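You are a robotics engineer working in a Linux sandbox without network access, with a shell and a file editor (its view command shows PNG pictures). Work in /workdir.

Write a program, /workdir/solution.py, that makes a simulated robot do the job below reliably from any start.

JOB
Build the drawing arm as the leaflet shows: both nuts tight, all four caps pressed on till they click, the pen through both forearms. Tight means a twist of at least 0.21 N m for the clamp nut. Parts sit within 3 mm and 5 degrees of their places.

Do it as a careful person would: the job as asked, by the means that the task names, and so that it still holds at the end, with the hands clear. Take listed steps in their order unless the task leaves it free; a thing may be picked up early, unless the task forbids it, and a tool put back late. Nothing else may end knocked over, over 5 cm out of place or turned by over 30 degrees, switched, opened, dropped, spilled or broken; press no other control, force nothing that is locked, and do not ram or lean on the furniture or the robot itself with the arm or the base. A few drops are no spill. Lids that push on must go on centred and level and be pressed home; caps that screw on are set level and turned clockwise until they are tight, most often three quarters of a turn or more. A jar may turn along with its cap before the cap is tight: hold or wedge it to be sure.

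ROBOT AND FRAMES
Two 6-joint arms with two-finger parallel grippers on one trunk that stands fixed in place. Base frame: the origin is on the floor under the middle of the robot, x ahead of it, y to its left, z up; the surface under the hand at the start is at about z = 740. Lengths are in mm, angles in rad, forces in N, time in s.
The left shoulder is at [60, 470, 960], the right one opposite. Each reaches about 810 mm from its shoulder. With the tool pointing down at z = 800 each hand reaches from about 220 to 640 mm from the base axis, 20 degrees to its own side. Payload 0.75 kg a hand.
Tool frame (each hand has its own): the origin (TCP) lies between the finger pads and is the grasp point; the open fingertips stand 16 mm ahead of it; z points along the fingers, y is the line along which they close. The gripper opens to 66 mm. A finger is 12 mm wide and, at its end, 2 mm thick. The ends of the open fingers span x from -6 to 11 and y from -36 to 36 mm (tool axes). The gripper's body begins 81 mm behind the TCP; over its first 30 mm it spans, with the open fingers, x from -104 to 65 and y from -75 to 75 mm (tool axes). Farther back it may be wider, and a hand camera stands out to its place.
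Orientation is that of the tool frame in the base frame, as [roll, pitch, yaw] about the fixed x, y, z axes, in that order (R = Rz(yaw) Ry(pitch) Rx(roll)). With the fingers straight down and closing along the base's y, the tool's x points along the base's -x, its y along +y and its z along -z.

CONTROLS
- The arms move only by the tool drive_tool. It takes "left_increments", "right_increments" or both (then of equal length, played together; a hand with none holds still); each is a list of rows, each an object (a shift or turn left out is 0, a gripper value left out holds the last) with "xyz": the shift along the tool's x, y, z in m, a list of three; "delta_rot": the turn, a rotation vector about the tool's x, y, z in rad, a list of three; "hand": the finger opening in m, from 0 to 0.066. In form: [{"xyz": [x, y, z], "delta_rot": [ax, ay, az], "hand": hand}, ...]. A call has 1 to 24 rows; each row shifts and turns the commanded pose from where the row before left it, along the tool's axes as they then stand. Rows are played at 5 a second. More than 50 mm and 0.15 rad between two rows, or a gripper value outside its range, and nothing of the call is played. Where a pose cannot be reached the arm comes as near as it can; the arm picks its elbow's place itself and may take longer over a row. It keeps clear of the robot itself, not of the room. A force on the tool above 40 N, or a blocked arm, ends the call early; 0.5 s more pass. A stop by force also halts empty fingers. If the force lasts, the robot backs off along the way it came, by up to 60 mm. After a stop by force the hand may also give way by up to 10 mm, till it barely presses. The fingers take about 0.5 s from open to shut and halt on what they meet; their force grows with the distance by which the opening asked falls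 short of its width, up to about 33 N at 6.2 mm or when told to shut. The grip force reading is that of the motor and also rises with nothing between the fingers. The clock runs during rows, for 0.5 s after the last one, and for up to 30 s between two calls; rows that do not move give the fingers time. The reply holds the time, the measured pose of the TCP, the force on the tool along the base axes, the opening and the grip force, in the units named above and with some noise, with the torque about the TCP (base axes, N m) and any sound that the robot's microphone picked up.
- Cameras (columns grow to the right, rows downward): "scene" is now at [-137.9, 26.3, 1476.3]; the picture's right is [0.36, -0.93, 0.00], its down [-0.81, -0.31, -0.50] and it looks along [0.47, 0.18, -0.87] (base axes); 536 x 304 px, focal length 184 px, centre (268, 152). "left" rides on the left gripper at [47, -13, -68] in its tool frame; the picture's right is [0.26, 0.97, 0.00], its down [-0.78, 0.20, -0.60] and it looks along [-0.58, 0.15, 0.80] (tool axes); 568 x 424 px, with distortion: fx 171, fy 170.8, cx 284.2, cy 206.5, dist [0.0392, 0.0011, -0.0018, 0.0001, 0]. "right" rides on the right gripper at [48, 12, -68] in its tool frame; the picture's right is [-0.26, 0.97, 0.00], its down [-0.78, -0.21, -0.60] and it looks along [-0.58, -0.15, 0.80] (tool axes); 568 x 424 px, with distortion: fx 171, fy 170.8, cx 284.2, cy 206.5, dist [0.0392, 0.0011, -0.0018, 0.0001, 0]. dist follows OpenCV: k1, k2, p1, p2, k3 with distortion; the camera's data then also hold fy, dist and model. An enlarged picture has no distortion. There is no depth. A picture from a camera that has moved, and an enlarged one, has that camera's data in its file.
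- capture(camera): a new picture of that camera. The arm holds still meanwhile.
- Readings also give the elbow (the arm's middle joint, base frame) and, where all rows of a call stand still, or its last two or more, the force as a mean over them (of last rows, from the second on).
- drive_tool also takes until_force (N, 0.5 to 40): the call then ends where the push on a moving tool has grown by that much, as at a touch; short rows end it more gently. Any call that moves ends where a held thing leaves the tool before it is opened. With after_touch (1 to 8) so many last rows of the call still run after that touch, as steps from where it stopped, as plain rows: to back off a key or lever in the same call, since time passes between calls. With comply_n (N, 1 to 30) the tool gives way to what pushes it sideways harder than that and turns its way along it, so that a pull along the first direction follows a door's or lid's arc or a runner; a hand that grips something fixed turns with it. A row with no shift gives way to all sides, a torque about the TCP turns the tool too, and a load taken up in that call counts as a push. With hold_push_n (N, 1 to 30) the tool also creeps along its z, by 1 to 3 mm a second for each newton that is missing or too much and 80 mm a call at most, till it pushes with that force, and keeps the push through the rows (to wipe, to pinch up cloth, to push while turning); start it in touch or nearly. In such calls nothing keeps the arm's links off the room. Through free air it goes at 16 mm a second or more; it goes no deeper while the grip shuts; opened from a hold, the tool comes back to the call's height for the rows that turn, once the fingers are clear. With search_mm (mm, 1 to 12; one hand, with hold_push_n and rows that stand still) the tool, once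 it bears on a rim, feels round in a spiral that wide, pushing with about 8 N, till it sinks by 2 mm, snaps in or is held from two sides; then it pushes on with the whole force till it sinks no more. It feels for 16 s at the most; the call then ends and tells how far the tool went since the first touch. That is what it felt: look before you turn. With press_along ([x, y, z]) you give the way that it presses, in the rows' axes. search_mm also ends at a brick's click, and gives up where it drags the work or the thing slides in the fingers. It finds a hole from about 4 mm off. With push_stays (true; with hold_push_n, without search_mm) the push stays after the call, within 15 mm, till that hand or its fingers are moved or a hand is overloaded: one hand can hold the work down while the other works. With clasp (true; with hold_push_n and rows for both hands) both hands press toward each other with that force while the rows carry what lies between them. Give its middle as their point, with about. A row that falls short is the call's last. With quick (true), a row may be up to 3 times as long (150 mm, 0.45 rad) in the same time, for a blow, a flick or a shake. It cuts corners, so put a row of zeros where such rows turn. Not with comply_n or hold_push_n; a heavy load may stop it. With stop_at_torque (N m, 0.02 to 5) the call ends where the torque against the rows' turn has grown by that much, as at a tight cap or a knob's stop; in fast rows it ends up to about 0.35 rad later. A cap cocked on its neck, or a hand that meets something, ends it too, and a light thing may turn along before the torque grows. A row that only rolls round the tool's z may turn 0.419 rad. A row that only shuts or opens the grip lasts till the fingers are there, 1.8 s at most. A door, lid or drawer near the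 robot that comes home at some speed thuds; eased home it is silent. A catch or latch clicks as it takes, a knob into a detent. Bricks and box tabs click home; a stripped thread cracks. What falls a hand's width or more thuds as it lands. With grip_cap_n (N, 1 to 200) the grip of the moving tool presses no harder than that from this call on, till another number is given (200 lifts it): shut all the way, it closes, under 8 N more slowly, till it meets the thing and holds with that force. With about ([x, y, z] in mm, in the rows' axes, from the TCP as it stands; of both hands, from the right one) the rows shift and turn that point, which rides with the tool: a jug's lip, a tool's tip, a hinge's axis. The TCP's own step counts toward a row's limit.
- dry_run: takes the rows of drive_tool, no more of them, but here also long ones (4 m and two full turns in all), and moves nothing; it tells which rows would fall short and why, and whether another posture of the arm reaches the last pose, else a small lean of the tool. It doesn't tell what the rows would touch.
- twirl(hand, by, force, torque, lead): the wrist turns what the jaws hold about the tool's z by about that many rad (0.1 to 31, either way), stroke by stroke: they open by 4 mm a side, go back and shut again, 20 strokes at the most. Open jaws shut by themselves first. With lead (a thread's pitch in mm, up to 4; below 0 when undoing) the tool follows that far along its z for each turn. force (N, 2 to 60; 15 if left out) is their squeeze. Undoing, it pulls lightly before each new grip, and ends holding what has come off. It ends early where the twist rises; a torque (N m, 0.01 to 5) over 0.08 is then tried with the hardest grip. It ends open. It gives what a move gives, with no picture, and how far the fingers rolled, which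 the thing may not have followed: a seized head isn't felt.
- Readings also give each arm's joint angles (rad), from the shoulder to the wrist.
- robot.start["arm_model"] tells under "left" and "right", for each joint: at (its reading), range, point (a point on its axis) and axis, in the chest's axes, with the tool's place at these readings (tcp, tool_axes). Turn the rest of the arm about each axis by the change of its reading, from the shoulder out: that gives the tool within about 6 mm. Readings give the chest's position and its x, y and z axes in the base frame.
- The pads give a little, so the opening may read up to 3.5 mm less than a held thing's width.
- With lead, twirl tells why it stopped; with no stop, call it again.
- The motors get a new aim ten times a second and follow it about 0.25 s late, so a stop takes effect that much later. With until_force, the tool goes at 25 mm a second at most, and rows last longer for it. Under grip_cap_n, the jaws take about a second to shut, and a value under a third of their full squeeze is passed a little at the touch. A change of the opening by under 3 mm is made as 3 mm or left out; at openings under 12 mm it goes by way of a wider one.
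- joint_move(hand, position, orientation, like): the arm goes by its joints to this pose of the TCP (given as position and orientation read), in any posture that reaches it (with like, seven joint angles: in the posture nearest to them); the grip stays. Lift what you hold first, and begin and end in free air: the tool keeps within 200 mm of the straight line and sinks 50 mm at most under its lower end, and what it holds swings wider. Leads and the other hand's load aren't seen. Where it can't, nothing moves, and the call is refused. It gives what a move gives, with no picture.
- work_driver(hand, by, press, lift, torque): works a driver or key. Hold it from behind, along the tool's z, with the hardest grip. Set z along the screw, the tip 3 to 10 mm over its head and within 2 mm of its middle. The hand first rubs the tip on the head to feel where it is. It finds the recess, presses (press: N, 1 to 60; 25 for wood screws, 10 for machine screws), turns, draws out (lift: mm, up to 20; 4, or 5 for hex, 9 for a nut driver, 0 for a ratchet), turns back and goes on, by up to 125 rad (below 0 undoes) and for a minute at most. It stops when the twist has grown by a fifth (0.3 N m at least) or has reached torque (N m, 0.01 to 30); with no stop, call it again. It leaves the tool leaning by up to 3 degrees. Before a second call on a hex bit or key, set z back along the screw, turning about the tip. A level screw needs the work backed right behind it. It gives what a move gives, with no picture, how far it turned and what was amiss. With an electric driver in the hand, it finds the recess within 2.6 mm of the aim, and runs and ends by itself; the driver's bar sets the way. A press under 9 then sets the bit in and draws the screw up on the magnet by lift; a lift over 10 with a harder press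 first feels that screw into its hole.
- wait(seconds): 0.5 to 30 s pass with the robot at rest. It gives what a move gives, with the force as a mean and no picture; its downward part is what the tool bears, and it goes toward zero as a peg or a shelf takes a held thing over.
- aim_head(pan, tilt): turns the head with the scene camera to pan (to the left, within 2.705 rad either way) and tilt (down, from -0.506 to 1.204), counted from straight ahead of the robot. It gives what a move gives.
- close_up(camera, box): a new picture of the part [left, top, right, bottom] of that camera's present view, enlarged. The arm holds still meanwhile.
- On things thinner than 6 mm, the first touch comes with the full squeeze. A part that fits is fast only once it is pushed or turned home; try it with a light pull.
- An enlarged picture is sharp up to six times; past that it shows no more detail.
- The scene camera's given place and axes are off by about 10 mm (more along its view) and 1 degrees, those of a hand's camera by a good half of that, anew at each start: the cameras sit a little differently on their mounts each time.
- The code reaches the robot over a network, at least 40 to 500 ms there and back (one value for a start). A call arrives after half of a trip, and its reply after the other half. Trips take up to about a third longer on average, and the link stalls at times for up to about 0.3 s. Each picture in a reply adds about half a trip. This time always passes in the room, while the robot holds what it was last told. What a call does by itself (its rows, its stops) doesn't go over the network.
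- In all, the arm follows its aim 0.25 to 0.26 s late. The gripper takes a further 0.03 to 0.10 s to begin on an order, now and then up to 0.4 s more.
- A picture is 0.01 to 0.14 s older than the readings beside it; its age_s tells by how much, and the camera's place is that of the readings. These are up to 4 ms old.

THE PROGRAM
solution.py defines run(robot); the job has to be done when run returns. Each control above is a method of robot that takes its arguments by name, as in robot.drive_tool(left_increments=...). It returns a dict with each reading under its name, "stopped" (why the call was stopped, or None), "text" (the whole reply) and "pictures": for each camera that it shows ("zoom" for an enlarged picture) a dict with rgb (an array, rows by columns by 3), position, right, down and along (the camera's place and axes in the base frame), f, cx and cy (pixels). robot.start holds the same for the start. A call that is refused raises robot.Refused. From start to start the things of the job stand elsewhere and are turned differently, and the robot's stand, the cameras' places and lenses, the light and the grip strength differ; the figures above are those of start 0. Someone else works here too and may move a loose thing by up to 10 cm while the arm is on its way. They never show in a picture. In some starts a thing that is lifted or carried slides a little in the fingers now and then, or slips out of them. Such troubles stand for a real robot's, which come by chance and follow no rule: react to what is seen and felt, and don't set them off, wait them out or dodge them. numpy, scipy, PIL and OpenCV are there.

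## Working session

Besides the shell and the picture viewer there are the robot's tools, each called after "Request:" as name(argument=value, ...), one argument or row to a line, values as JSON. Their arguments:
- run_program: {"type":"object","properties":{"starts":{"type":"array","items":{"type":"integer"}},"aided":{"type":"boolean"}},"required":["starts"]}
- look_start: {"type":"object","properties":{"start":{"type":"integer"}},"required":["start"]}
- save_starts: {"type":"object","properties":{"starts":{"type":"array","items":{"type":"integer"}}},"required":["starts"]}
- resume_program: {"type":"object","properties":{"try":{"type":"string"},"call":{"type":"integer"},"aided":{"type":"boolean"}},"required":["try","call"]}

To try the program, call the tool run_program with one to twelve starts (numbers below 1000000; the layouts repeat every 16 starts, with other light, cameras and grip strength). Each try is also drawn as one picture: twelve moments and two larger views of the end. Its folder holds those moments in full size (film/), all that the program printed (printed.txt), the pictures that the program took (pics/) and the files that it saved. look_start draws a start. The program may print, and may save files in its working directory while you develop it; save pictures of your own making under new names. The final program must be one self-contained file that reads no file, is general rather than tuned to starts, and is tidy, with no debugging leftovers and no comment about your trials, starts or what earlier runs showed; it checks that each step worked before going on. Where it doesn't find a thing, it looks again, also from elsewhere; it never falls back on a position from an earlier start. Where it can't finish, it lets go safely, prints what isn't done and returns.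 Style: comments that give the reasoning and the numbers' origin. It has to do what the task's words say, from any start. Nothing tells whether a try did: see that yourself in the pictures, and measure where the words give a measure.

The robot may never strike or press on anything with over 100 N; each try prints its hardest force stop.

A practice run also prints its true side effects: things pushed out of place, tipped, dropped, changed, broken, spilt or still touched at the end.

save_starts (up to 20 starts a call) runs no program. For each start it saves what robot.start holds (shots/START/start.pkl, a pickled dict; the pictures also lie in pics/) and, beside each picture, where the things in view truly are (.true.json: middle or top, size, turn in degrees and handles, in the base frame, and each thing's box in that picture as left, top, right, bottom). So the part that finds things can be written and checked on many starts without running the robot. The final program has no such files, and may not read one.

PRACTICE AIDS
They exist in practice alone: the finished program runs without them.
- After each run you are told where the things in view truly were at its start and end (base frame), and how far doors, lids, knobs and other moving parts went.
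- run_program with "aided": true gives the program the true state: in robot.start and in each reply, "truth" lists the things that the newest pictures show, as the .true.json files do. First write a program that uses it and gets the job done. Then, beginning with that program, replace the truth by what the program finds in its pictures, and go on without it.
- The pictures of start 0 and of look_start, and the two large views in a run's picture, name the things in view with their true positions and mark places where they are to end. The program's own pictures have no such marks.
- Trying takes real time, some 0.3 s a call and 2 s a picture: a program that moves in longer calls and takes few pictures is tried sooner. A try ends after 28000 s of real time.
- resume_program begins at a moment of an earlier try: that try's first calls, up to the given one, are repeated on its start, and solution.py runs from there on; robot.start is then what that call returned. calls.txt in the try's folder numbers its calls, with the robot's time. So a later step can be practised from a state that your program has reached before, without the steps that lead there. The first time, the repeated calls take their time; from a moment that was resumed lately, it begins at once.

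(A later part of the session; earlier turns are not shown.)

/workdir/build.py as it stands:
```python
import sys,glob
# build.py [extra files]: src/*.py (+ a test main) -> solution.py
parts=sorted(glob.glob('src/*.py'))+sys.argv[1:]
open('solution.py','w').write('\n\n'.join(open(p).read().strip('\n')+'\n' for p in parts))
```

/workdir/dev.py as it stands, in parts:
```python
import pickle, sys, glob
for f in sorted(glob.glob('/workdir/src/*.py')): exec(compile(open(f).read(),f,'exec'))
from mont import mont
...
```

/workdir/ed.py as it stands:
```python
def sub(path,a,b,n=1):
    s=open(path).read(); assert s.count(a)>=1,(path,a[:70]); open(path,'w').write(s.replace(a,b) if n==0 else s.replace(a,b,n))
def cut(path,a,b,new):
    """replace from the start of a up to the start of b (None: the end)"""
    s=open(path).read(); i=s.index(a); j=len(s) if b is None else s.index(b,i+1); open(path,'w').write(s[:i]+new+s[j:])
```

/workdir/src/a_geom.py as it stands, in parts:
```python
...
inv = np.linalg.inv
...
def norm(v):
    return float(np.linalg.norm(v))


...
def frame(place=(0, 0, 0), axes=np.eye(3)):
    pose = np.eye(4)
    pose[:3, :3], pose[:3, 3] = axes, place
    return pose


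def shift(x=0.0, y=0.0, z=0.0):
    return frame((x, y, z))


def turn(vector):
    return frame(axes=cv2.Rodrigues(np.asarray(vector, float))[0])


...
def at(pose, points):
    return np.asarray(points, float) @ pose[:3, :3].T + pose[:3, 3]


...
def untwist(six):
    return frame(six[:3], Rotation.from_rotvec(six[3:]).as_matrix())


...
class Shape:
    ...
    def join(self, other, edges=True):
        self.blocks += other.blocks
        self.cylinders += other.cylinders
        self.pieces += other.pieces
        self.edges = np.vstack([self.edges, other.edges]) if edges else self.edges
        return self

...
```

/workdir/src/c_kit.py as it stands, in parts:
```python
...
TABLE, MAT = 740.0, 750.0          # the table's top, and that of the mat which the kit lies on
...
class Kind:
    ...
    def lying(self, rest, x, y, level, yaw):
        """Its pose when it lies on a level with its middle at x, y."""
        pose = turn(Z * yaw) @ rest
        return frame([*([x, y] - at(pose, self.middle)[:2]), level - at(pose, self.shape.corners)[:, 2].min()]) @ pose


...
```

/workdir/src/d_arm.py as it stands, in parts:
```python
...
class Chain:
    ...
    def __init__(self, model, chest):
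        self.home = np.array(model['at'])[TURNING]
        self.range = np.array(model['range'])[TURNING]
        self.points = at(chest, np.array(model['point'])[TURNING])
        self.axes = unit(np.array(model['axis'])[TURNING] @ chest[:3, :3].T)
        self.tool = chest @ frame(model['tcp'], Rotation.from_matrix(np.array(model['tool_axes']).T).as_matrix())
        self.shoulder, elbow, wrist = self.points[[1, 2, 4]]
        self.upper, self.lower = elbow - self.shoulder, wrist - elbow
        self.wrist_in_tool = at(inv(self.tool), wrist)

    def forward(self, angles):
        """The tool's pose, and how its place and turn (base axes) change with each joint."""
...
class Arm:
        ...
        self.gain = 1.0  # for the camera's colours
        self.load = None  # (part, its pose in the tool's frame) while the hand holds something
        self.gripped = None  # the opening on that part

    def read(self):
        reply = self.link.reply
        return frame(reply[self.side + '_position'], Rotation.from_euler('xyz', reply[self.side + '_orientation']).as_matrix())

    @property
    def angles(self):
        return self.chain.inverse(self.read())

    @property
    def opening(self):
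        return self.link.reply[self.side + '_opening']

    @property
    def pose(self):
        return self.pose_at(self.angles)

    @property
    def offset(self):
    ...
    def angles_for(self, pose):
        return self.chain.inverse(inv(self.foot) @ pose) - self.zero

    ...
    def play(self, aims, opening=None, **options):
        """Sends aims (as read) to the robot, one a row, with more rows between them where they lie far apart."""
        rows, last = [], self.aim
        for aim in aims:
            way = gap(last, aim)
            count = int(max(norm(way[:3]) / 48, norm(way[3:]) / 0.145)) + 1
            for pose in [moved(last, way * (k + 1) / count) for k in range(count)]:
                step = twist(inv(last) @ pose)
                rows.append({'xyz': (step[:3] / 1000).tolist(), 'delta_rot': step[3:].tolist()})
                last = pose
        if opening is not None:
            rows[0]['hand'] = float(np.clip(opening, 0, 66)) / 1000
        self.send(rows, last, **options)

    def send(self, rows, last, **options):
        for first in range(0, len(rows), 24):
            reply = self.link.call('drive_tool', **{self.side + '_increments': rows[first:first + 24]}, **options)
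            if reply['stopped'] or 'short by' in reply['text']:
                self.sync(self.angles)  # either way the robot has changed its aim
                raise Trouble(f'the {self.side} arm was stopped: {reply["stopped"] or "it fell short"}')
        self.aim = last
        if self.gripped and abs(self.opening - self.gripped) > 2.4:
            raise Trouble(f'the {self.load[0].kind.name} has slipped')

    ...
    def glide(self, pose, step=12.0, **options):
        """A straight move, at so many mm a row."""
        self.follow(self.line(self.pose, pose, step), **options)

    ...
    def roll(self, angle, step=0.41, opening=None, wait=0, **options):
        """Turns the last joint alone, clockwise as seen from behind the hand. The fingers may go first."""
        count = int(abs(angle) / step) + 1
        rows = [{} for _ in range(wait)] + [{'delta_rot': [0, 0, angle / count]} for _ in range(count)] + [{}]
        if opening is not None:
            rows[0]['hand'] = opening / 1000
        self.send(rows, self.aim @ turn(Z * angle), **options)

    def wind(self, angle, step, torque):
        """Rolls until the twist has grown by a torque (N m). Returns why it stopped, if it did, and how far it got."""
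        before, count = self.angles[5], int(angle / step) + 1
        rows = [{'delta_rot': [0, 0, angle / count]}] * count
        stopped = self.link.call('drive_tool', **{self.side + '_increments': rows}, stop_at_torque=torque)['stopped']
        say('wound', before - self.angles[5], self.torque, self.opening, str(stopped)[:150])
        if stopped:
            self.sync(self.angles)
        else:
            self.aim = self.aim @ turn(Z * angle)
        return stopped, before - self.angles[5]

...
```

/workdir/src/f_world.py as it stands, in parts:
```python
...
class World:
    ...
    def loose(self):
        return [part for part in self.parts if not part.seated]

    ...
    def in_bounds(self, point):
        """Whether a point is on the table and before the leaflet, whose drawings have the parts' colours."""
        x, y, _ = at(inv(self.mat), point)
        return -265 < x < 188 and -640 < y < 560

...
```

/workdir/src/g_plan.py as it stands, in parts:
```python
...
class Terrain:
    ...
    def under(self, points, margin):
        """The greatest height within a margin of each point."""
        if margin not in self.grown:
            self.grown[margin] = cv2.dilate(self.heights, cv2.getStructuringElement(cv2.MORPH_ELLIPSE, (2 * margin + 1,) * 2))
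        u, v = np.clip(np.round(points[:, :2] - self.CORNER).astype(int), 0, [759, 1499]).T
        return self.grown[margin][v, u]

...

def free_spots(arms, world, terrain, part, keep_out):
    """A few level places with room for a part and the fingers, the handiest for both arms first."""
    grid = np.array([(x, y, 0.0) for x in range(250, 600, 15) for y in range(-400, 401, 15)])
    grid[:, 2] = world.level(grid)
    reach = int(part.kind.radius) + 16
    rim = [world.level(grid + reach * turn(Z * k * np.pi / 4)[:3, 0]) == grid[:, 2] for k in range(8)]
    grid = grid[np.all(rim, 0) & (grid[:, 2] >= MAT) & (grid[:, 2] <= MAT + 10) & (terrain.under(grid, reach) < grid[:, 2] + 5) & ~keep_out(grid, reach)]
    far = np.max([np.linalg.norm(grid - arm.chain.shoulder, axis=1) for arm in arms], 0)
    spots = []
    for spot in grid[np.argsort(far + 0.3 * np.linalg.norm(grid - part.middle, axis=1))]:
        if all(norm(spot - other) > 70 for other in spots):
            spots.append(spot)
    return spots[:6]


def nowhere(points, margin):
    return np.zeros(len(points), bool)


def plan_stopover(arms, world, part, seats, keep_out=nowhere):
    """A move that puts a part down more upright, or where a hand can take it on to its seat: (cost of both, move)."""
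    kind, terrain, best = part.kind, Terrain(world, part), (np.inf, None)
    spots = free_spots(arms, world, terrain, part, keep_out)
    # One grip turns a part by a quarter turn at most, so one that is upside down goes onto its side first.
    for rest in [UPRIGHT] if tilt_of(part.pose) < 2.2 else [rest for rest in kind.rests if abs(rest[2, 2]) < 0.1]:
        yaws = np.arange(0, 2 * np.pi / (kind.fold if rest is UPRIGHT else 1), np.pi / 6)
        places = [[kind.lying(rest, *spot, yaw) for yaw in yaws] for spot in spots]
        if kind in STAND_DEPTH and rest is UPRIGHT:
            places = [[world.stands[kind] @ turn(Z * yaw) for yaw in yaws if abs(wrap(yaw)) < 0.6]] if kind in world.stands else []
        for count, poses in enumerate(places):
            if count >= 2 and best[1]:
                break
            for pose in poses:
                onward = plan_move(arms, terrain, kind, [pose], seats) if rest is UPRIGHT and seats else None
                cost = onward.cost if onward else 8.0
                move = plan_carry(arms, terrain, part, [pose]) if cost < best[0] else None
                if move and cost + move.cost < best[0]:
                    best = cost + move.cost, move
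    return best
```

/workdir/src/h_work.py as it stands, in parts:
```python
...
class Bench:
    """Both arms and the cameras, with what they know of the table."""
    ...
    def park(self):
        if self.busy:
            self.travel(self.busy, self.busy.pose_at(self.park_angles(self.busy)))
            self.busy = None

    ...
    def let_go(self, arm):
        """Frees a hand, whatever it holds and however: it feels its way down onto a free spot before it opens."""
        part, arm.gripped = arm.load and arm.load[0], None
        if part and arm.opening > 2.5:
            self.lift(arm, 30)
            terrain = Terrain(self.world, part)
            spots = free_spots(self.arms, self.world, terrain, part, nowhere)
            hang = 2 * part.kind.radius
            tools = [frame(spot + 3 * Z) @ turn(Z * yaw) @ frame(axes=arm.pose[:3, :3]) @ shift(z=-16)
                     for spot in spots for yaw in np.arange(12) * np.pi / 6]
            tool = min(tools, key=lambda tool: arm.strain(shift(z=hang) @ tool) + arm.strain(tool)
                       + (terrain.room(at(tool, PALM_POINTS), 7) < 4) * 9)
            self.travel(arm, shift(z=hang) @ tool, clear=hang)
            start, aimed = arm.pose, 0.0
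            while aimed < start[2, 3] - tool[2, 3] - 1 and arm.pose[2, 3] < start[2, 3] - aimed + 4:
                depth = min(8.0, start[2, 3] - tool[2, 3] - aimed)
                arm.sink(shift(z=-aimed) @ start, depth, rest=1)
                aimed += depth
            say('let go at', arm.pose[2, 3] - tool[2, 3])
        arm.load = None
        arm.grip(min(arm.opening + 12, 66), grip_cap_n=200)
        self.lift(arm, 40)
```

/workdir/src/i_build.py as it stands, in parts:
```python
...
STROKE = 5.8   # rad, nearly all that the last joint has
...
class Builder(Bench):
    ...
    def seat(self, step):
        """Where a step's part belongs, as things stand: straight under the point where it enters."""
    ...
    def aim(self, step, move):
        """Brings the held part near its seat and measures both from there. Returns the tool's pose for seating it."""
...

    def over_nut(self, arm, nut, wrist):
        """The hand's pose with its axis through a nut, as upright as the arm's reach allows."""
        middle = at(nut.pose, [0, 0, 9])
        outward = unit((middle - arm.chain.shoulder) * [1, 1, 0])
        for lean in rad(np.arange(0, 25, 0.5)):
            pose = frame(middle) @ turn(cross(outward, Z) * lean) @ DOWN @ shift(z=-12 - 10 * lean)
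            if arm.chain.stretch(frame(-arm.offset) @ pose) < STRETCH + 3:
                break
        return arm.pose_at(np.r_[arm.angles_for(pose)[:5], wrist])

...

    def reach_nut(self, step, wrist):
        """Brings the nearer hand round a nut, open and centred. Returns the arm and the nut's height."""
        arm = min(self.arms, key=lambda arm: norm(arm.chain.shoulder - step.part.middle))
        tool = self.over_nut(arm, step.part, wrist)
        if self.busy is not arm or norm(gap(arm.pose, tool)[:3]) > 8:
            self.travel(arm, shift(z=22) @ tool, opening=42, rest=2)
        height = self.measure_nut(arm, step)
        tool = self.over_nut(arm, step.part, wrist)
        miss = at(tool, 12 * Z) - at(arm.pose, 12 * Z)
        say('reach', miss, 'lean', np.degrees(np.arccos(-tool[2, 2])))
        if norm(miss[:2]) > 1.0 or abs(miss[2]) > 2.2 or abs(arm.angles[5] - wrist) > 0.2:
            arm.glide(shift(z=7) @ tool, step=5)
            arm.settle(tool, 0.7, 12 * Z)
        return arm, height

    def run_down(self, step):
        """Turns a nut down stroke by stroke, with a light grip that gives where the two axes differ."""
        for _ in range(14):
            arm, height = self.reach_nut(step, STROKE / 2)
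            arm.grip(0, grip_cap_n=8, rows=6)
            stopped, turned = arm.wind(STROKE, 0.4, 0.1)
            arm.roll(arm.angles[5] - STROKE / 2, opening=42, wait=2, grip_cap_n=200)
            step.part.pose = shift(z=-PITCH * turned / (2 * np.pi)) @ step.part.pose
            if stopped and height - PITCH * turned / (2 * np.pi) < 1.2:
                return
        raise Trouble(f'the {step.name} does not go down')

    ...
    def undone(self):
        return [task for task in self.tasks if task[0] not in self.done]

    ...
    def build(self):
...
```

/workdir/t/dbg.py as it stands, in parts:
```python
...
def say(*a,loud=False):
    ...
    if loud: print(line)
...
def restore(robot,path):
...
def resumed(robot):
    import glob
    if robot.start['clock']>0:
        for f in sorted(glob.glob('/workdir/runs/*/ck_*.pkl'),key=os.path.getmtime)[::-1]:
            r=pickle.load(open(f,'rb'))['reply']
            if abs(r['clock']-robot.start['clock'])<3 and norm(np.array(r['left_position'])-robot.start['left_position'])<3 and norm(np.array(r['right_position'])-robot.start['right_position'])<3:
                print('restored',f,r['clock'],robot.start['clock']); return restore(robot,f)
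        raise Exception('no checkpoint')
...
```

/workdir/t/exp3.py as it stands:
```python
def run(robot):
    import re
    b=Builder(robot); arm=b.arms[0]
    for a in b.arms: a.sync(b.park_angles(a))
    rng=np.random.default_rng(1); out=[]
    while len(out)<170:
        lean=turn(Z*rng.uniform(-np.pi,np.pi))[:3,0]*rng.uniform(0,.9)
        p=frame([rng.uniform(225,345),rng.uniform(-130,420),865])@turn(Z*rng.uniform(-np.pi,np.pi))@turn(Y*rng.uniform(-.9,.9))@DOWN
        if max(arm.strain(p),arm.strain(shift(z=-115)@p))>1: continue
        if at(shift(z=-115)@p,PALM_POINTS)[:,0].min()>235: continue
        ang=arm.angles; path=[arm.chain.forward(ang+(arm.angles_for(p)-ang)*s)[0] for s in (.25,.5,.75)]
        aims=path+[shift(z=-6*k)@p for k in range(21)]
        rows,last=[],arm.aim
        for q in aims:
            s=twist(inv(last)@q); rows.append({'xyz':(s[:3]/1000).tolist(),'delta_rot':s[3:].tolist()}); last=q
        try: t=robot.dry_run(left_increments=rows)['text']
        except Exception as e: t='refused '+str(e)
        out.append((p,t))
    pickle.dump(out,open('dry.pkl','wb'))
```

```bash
        """Turns a nut slowly with the full grip until it has twice stood still under the twist."""
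        arm, height = self.reach_nut(step, STROKE / 2)
        arm.grip(0)
        stands = 0
        for _ in range(12):
            stopped, turned = arm.wind(0.45, 0.02, TIGHT - np.clip(arm.torque - 0.05, 0, TIGHT - 0.03))
            stands = stands + 1 if stopped else 0
            if stands >= 2 and turned < 0.15:
                break
        for k in range(4):
            arm.roll(0.012, 0.005)
            say('probe', arm.torque, np.degrees(arm.angles[5]))
            if arm.torque > 0.4:
                break
        arm.roll(-0.02, opening=42, wait=2)
        self.lift(arm, 30)
        if self.measure_nut(arm, step) > 2 or stands < 2:
            self.done.discard(f'run the {step.name} down')
            raise Trouble(f'the {step.name} is not tight')

    # ------------------------------------------------------------------------------ the whole job

    def undone(self):
        return [task for task in self.tasks if task[0] not in self.done]

    def recover(self):
        """Frees the hand and takes a fresh look at the table."""
        if self.busy:
            self.world.failed.append(self.busy.pose)
            self.free_hand(self.busy)
        self.survey()

    def build(self):
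        failures, muddled = collections.Counter(), False
        while self.undone() and max(failures.values(), default=0) < 5:
            name, work, step = self.undone()[0]
            try:
                if muddled:
                    self.recover()
                muddled = False
                say('TASK', name)
                work(step)
                self.done.add(name)
                checkpoint(self, name)
            except Trouble as trouble:
                say('TROUBLE', name + ':', trouble, loud=True)
                failures[name] += 1
                muddled = True
E
python3 - <<'E'
from ed import *
sub('/workdir/src/d_arm.py','''    def grip(self, opening, **options):
        """Moves the fingers alone."""
        self.gripped = None
        self.play([self.aim] * 3, opening, **options)''','''    def grip(self, opening, rows=3, **options):
        """Moves the fingers alone."""
        self.gripped = None
        self.play([self.aim] * rows, opening, **options)''')
sub('/workdir/t/dbg.py',"steps=[(s.part and w.parts.index(s.part),s.done) for s in b.steps])","done=b.done,steps=[(s.part and w.parts.index(s.part),0) for s in b.steps])")
sub('/workdir/t/dbg.py',"s.part,s.done=(None if i is None else w.parts[i]),d","s.part=(None if i is None else w.parts[i])\n    b.done=set(S.get('done',()))")
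E
cat > t/main1.py <<'E'
def run(robot):
    b=resumed(robot)
    try:
        if not b:
            b=Builder(robot); b.start0=dict(robot.start); b.set_up(); checkpoint(b,'set up')
        b.build()
        if b.undone(): b.recover()
        b.park()
    except Exception: traceback.print_exc(limit=-3,file=sys.stdout)
    print('next:',[t[0] for t in b.undone()][:1],'calls',CALLS[0],'cpu',round(time.process_time()),'min',round((time.time()-T0)/60),collections.Counter(b.link.sounds).most_common())
    pickle.dump(REC,open('rec.pkl','wb'))
E
python3 build.py t/dbg.py t/main1.py && python3 -m pyflakes solution.py 2>&1 | head; cat an14.py | head -40
```

```text
python3.13: No module named pyflakes
from dev import *
import time
np.set_printoptions(suppress=True,linewidth=200,precision=1)
D=pickle.load(open('runs/013_start12/log.pkl','rb'))
class R: start=D['start']
link=Link(R); arms=[Arm(link,'left'),Arm(link,'right')]
def seats():
    S=[]
    for s in(1,-1): S.append((SERVO,flat(52.7,s*30.1,10)))
    S+=[(SLATE,flat(SLATE_X,0,10,np.pi/2)),(BAR,flat(67,0,46,np.pi/2))]
    S+=[(NUT,flat(67,s*57.2,54)) for s in(1,-1)]
    S+=[(UPPER_ARM,flat(42.7,s*30.1,48,s*rad(135))) for s in(1,-1)]
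    S+=[(SHAFT_CAP,flat(42.7,s*30.1,62)) for s in(1,-1)]
    S+=[(RING,flat(-3.3,-76,56)),(FOOTED,flat(-3.3,76,56,rad(-133.6))),(RING,flat(-3.3,76,66)),(PLAIN,flat(-3.3,-76,66,rad(133.6)))]
    S+=[(ELBOW_CAP,flat(-3.3,s*76,76)) for s in(1,-1)]+[(PEN,flat(-75.7,0,16))]
    return S
def fixed(B):
    x,y=B; q=-np.pi/2
    return {SLATE:[flat(x-100,y+250,758,q)],BAR:[flat(x+110,y-240,758,q)],UPPER_ARM:[flat(x-35,y+297+50+32.5-50,750,q),flat(x+20,y+297+50+32.5-50,750,q)],
      FOOTED:[flat(x+100,y+331+53.5,790,q)],PLAIN:[flat(x+30,y-254+53.5,758,q)],PEN:[flat(x+109,y-370,750)]}
if __name__=='__main__':
  for B,P in eval(sys.argv[1]):
    w=World(flat(B[0]+7.5,B[1],MAT)); w.base=flat(P[0],P[1],MAT,rad(P[2]) if len(P)>2 else 0); F=fixed(B); out=''; t0=time.time()
    for k,seat in seats():
        T=Terrain(w); g=w.base@seat; out+=' '+k.name[:7]+':'
        if k in F:
            m=plan_move(arms,T,k,[F[k].pop()],[g]); out+=f'{m.arm.side[0]}{m.cost:.1f}' if m else '--'
        else:
            for a in arms:
                m=plan_move([a],T,k,[g],[g]); out+=f'{a.side[0]}{m.put.cost:.1f}' if m else '-'
        p=Part(k,g); p.seated=True; w.parts.append(p)
    print(B,P,out,'%.0fs'%(time.time()-t0))
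```

```bash
cd /workdir && cat > mock.py <<'E'
# control flow + planning only: the beliefs are the truth, nothing touches
import sys,glob,os,time
os.makedirs('/tmp/mock',exist_ok=True); here='/workdir/'
for f in sorted(glob.glob(here+'src/*.py')): exec(compile(open(f).read(),f,'exec'))
os.chdir('/tmp/mock'); exec(open(here+'t/dbg.py').read()); LIMIT[0]=5000
def note(tag,view,items,*a): say(tag,*a)
def checkpoint(*a): pass
def fit(sights,pose,spread,reaches=0,prior=None): return pose,0.9,np.eye(6)
def slide(view,shape,pose,*a,**k): return 0.9,pose
def likeness(*a): return 0.9
def patches(*a): return []
def find_parts(view,world): return world.loose()
def stitch(p): return p[0]
b=restore(None,sys.argv[1] if os.path.isabs(sys.argv[1]) else here+sys.argv[1])
class Mock:
    Refused=ValueError
    def __init__(s): s.aim={a.side:a.aim.copy() for a in b.arms}; s.r=dict(b.link.reply); s.width=None; s.start=b.start0
    def reply(s,**k):
        for side,p in s.aim.items():
            s.r[side+'_position']=p[:3,3].copy(); s.r[side+'_orientation']=Rotation.from_matrix(p[:3,:3]).as_euler('xyz')
        return {**s.r,'stopped':None,'text':'','heard':None,**k}
    def drive_tool(s,**k):
        side='left' if 'left_increments' in k else 'right'; assert len(k[side+'_increments'])<=24; out={}
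        arm=b.arms[side=='right']
        for row in k[side+'_increments']:
            xyz,rot=np.array(row.get('xyz',[0,0,0])),np.array(row.get('delta_rot',[0,0,0]))
            assert norm(xyz)<=.05 and (norm(rot)<=.15 or norm(rot[:2])+norm(xyz)==0 and norm(rot)<=.419),row
            s.aim[side]=s.aim[side]@untwist(np.r_[xyz*1000,rot])
            if 'hand' in row: s.r[side+'_opening']=row['hand']*1000 or (s.width or 28)-1.2
        if 'stop_at_torque' in k:
            step=b.undone()[0][2]
            if step.part.pose[2,3]-b.seat(step)[2,3]<1.2: out['stopped']='torque'; s.aim[side]=s.aim[side]@turn(-rot*len(k[side+'_increments'])*(.9 if k['stop_at_torque']>.11 else 0))
        if sys._getframe(6).f_code.co_name=='press': out['heard']='snap'
        return s.reply(**out)
    def joint_move(s,hand,position,orientation,like):
        s.aim[hand]=frame(position,Rotation.from_euler('xyz',orientation).as_matrix()); return s.reply()
    def close_up(s,camera,box):
        pose=b.eye if camera=='scene' else s.aim[camera]@b.arms[camera=='right'].given_mount
        return s.reply(pictures={'zoom':dict(rgb=np.zeros((42,56,3),np.uint8),f=30,cx=28,cy=21,position=pose[:3,3],right=pose[:3,0],down=pose[:3,1],along=pose[:3,2])})
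m=b.link.robot=Mock()
for a in b.arms: a.lag[:]=0; a.USUAL_LAG=a.lag.copy()
_pick=Bench.pick
def pick(self,part,move): m.width=move.grasp.width; _pick(self,part,move); m.width=None
Bench.pick=pick
_guide=Bench.guide
def guide(self,arm,tool,aimed,home):
    r=_guide(self,arm,tool,aimed,home); arm.glide(shift(z=home)@tool); return r
Bench.guide=guide
if len(sys.argv)>2: exec(sys.argv[2])
t0=time.time(); b.build(); b.park()
print('next',[t[0] for t in b.undone()][:1],CALLS[0],round(time.time()-t0))
print(''.join(l[:95]+'\n' for l in open('log.txt').read().split('\n') if ' move ' in l or 'TASK' in l and 'fit' in l).replace('\n',' | ').replace('TASK fit the','\n'))
E
ls runs/021_start11/ck_* | head -3; f=$(ls runs/021_start11/ck_* | sort -t_ -k3 -n | head -1); echo $f; timeout 500 python3 mock.py $f
```

```text
runs/021_start11/ck_1095.pkl
runs/021_start11/ck_1143.pkl
runs/021_start11/ck_1165.pkl
runs/021_start11/ck_61.pkl
219 TROUBLE fit the left nut: no way was found to take the nut
244 TROUBLE fit the left nut: no way was found to take the nut
269 TROUBLE fit the left nut: no way was found to take the nut
294 TROUBLE fit the left nut: no way was found to take the nut
319 TROUBLE fit the left nut: no way was found to take the nut
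next ['fit the left nut'] 321 342
120 
 left servo | 130 move right True 0.84 lean 25.00 [0.0 0.0 20.0] 56 56 | 143 
 right servo | 150 move right True 0.30 lean 20.00 [0.0 0.0 20.0] 36 36 | 164 
 slate | 173 move left True 0.06 lean 5.00 [0.0 0.0 5.5] 66 66 | 185 
 clamp bar | 195 move right True 1.25 lean -20.00 [0.0 0.0 5.5] 34 34 | 208 
 left nut | 235 
 left nut | 260 
 left nut | 285 
 left nut | 310 
 left nut | 
```

```bash
cd /workdir && (timeout 550 python3 mock.py runs/021_start11/ck_61.pkl "
for p in b.world.parts:
    if p.kind is NUT and p.middle[0]>600: p.pose=flat(635,320,750)
" > /tmp/m1.txt 2>&1; cat /tmp/m1.txt)
```

```text
422 TROUBLE run the right nut down: the right nut does not go down
564 TROUBLE run the right nut down: the right nut does not go down
706 TROUBLE run the right nut down: the right nut does not go down
848 TROUBLE run the right nut down: the right nut does not go down
1100 TROUBLE fit the left shaft cap: the left shaft cap does not go on
1177 TROUBLE fit the left shaft cap: the left shaft cap does not go on
1252 TROUBLE fit the left shaft cap: the left shaft cap does not go on
1327 TROUBLE fit the left shaft cap: the left shaft cap does not go on
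1399 TROUBLE fit the left shaft cap: the left shaft cap does not go on
next ['fit the left shaft cap'] 1401 158
120 
 left servo | 130 move right True 0.84 lean 25.00 [0.0 0.0 20.0] 56 56 | 143 
 right servo | 150 move right True 0.30 lean 20.00 [0.0 0.0 20.0] 36 36 | 164 
 slate | 173 move left True 0.06 lean 5.00 [0.0 0.0 5.5] 66 66 | 185 
 clamp bar | 195 move right True 1.25 lean -20.00 [0.0 0.0 5.5] 34 34 | 208 
 left nut | 219 move left True 1.51 lean -10.00 [0.0 0.0 7.5] 44 44 | 277 
 right nut | 286 move right True 0.91 lean 5.00 [0.0 0.0 7.5] 44 44 | 1004 
 left upper arm | 1011 move left True 0.61 lean -10.00 [18.0 0.0 5.5] 34 34 | 1025 
 right upper arm | 1033 move left True 5.25 lean 20.00 [65.0 0.0 25.0] 24 24 | 1046 
 left shaft cap | 1055 move left True 0.19 lean 10.00 [0.0 0.0 6.5] 34 34 | 1123 
 left shaft cap | 1130 move left True 0.23 lean 10.00 [0.0 0.0 6.5] 34 34 | 1198 
 left shaft cap | 1206 move left True 0.31 lean -10.00 [0.0 0.0 6.5] 34 34 | 1273 
 left shaft cap | 1281 move left True 0.34 lean -10.00 [0.0 0.0 6.5] 34 34 | 1347 
 left shaft cap | 1354 move left True 0.39 lean 10.00 [0.0 0.0 6.5] 34 34 | 
```

```bash
cd /workdir && python3 - <<'E'
from ed import *
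cut('src/g_plan.py',"def free_spots(","def nowhere",'''def free_spots(arms, world, terrain, part, keep_out, reach):
    """Level places with so many mm of room all round, the handiest for both arms first."""
    grid = np.array([(x, y, 0.0) for x in range(265, 600, 15) for y in range(-405, 406, 15)])
    grid[:, 2] = world.level(grid)
    rim = [world.level(grid + reach * turn(Z * k * np.pi / 4)[:3, 0]) == grid[:, 2] for k in range(8)]
    safe = [world.in_bounds(spot - 50 * X) for spot in grid]  # well back from the table's edge
    grid = grid[np.all(rim, 0) & safe & (grid[:, 2] <= MAT + 10) & (terrain.under(grid, reach) < grid[:, 2] + 1) & ~keep_out(grid, reach)]
    far = np.max([np.linalg.norm(grid - arm.chain.shoulder, axis=1) for arm in arms], 0)
    spots = []
    for spot in grid[np.argsort(far + 0.3 * np.linalg.norm(grid - part.middle, axis=1))]:
        if all(norm(spot - other) > 50 for other in spots):
            spots.append(spot)
    return spots[:12]


''')
sub('src/g_plan.py',"    spots = free_spots(arms, world, terrain, part, keep_out)\n","""    spots = free_spots(arms, world, terrain, part, keep_out, min(int(kind.radius) + 16, 34))

    def lies_free(pose):
        points = at(pose, kind.shape.edges[::3, :3])
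        level = world.level(points, 4)
        return np.ptp(np.r_[level, world.level(points, -4)]) == 0 and terrain.under(points, 8).max() < level[0] + 1 and not keep_out(points, 8).any()

""")
sub('src/g_plan.py',"        places = [[kind.lying(rest, *spot, yaw) for yaw in yaws] for spot in spots]\n","        places = filter(None, (list(filter(lies_free, (kind.lying(rest, *spot, yaw) for yaw in yaws))) for spot in spots))\n")
sub('src/g_plan.py',"            if count >= 2 and best[1]:","            if count >= 2 and best[0] < 8 or count >= 5:")
sub('src/h_work.py',"spots = free_spots(self.arms, self.world, terrain, part, nowhere)","spots = next(filter(None, (free_spots(self.arms, self.world, terrain, part, nowhere, int(reach))\n                                       for reach in np.linspace(part.kind.radius + 20, 10, 5))))")
sub('mock.py',"if sys._getframe(6).f_code.co_name=='press':","if any(sys._getframe(n).f_code.co_name=='press' for n in range(4,9)):")
E
awk '$1>=286 && $1<=345' /tmp/mock/log.txt | cut -c1-110 | tail -22
```

```text
307 nut 0.90 [-0.0 0.0 7.4] [0.0 0.0]
307 reach [0.0 -0.0 -0.1] lean 0.07
311 settled 1 [0.0 -0.0 -0.0]
313 wound 0.48 -0.03 26.80 None
315 base 0.90 [0.0 0.0 0.0 0.0 0.0 0.0]
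316 nut 0.90 [-0.0 0.0 7.3] [0.0 0.0]
316 reach [0.0 -0.0 -0.1] lean 0.07
320 settled 1 [0.0 -0.0 -0.0]
322 wound 0.48 -0.03 26.80 None
324 base 0.90 [0.0 0.0 0.0 0.0 0.0 0.0]
325 nut 0.90 [-0.0 0.0 7.2] [0.0 0.0]
325 reach [0.0 -0.0 -0.1] lean 0.07
329 settled 1 [0.0 -0.0 -0.0]
331 wound 0.48 -0.03 26.80 None
333 base 0.90 [0.0 0.0 0.0 0.0 0.0 0.0]
334 nut 0.90 [-0.0 0.0 7.1] [0.0 0.0]
334 reach [0.0 -0.0 -0.1] lean 0.07
338 settled 1 [0.0 -0.0 -0.0]
340 wound 0.48 -0.03 26.80 None
342 base 0.90 [0.0 0.0 0.0 0.0 0.0 0.0]
343 nut 0.90 [-0.0 0.0 7.0] [0.0 0.0]
343 reach [0.0 -0.0 -0.1] lean 0.07
```

```bash
cd /workdir && python3 - <<'E'
from ed import *
sub('src/d_arm.py',"        self.wrist_in_tool = at(inv(self.tool), wrist)\n","        self.wrist_in_tool = at(inv(self.tool), wrist)\n        self.clockwise = np.sign(self.axes[5] @ self.tool[:3, 2])  # the two arms count their last joint oppositely\n")
sub('src/d_arm.py',"    @property\n    def opening(self):","    @property\n    def wrist(self):\n        return self.angles[5] * self.chain.clockwise\n\n    @property\n    def opening(self):")
sub('src/d_arm.py',"before, count = self.angles[5], int","before, count = self.wrist, int")
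sub('src/d_arm.py',"before - self.angles[5]","self.wrist - before",0)
sub('src/i_build.py',"def over_nut(self, arm, nut, wrist):","def over_nut(self, arm, nut):")
sub('src/i_build.py',"np.r_[arm.angles_for(pose)[:5], wrist]","np.r_[arm.angles_for(pose)[:5], -arm.chain.clockwise * STROKE / 2]")
sub('src/i_build.py',"as upright as the arm's reach allows.","as upright as the arm's reach allows, wound back for a stroke.")
sub('src/i_build.py',"def reach_nut(self, step, wrist):","def reach_nut(self, step):")
sub('src/i_build.py',"self.over_nut(arm, step.part, wrist)","self.over_nut(arm, step.part)",0)
sub('src/i_build.py',"abs(arm.angles[5] - wrist) > 0.2","arm.wrist > 0.2 - STROKE / 2")
sub('src/i_build.py',"self.reach_nut(step, STROKE / 2)","self.reach_nut(step)",0)
sub('src/i_build.py',"arm.roll(arm.angles[5] - STROKE / 2,","arm.roll(-STROKE / 2 - arm.wrist,")
sub('src/i_build.py',"np.degrees(arm.angles[5])","np.degrees(arm.wrist)")
E
(timeout 550 python3 mock.py runs/021_start11/ck_61.pkl "
for p in b.world.parts:
    if p.kind is NUT and p.middle[0]>600: p.pose=flat(635,320,750)
" > /tmp/m1.txt 2>&1; cat /tmp/m1.txt); grep "room" /tmp/mock/log.txt | cut -c1-40 | tr '\n' '|'
```

```text
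Traceback (most recent call last):
  File "/workdir/mock.py", line 50, in <module>
    t0=time.time(); b.build(); b.park()
                    ~~~~~~~^^
  File "/workdir/src/i_build.py", line 379, in build
    work(step)
    ~~~~^^^^^^
  File "/workdir/src/i_build.py", line 330, in run_down
    stopped, turned = arm.wind(STROKE, 0.4, 0.1)
                      ~~~~~~~~^^^^^^^^^^^^^^^^^^
  File "/workdir/src/d_arm.py", line 252, in wind
    stopped = self.link.call('drive_tool', **{self.side + '_increments': rows}, stop_at_torque=torque)['stopped']
              ~~~~~~~~~~~~~~^^^^^^^^^^^^^^^^^^^^^^^^^^^^^^^^^^^^^^^^^^^^^^^^^^^^^^^^^^^^^^^^^^^^^^^^^^
  File "<string>", line 9, in _counted
  File "/workdir/src/d_arm.py", line 75, in call
    reply = getattr(self.robot, name)(**arguments)
  File "/workdir/mock.py", line 33, in drive_tool
    if any(sys._getframe(n).f_code.co_name=='press' for n in range(4,9)): out['heard']='snap'
       ~~~^^^^^^^^^^^^^^^^^^^^^^^^^^^^^^^^^^^^^^^^^^^^^^^^^^^^^^^^^^^^^^
  File "/workdir/mock.py", line 33, in <genexpr>
    if any(sys._getframe(n).f_code.co_name=='press' for n in range(4,9)): out['heard']='snap'
           ~~~~~~~~~~~~~^^^
ValueError: call stack is not deep enough
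71 room 0.00 76.50 2.50|88 room 0.00 91.62 15.58|105 room 0.00 45.70 15.19|133 room 0.72 24.87 2.26|154 room 0.43 39.51 2.53|176 room 0.24 74.25 1.08|197 room 0.83 37.34 14.94|222 room 0.38 86.26 2.65|
```

```bash
cd /workdir && python3 - <<'E'
from ed import *
sub('mock.py',"any(sys._getframe(n).f_code.co_name=='press' for n in range(4,9))","any(f.f_code.co_name=='press' for f,_ in traceback.walk_stack(None))")
E
(timeout 550 python3 mock.py runs/021_start11/ck_61.pkl "
for p in b.world.parts:
    if p.kind is NUT and p.middle[0]>600: p.pose=flat(635,320,750)
" > /tmp/m1.txt 2>&1; cat /tmp/m1.txt); grep "room" /tmp/mock/log.txt | cut -c1-40 | tr '\n' '|'
```

```text
next [] 650 110
121 
 left servo | 130 move right True 1.21 lean 25.00 [0.0 0.0 20.0] 56 56 | 142 
 right servo | 149 move right True 0.30 lean 20.00 [0.0 0.0 20.0] 36 36 | 163 
 slate | 172 move left True 0.06 lean 5.00 [0.0 0.0 5.5] 66 66 | 184 
 clamp bar | 194 move right True 1.25 lean -20.00 [0.0 0.0 5.5] 34 34 | 207 
 left nut | 218 move left True 1.51 lean -10.00 [0.0 0.0 7.5] 44 44 | 276 
 right nut | 285 move right True 0.91 lean 5.00 [0.0 0.0 7.5] 44 44 | 378 
 left upper arm | 385 move left True 0.61 lean -10.00 [18.0 0.0 5.5] 34 34 | 399 
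 right upper arm | 407 move left False 0.53 lean -15.00 [0.0 0.0 7.0] 34 34 | 426 move right True 1.29 lean 0.00 [18.0 0.0 5.5] 34 29 | 440 
 left shaft cap | 449 move left True 0.19 lean 10.00 [0.0 0.0 6.5] 34 34 | 463 
 right shaft cap | 472 move left True 0.48 lean 20.00 [0.0 0.0 6.5] 34 34 | 487 
 right ring | 497 move right True 0.51 lean -0.00 [0.0 0.0 5.5] 34 34 | 511 
 footed forearm | 520 move left True 0.39 lean -0.00 [22.0 0.0 6.0] 30 30 | 534 
 left ring | 542 move right True 1.16 lean 25.00 [0.0 0.0 5.5] 34 34 | 555 
 plain forearm | 562 move right True 0.43 lean 5.00 [22.0 0.0 6.0] 30 30 | 577 
 left elbow cap | 585 move right True 1.13 lean 30.00 [0.0 0.0 6.5] 31 31 | 599 
 right elbow cap | 607 move right True 0.55 lean 10.00 [0.0 0.0 6.5] 31 31 | 620 
 pen | 627 move right True 0.03 lean 5.00 [0.0 0.0 88.0] 27 27 | 
71 room 0.00 76.50 2.50|88 room 0.00 91.62 15.58|105 room 0.00 45.70 15.19|133 room 0.72 24.87 2.26|154 room 0.43 39.51 2.53|176 room 0.24 74.25 1.08|197 room 0.83 37.34 14.94|222 room 0.38 86.26 2.65|288 room 0.74 64.41 27.20|389 room 0.18 82.00 39.29|411 room 0.68 12.93 1.89|430 room 0.80 77.50 30.24|453 room 0.47 72.04 1.69|477 room 0.67 42.74 1.03|500 room 0.01 54.00 1.50|523 room 0.05 72.20 35.06|545 room 0.54 59.80 1.21|567 room 0.11 60.82 51.39|589 room 0.28 36.46 1.92|610 room 0.00 79.19 1.69|633 room 0.13 99.62 23.58|
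```

```bash
cd /workdir && python3 build.py t/dbg.py t/main1.py && rm -rf runs/01[0-9]_*/pics runs/021_start{2,5,7}/pics; df -h /workdir | tail -1
```

```text
/dev/vda        252G  2.2G   79G   3% /
```

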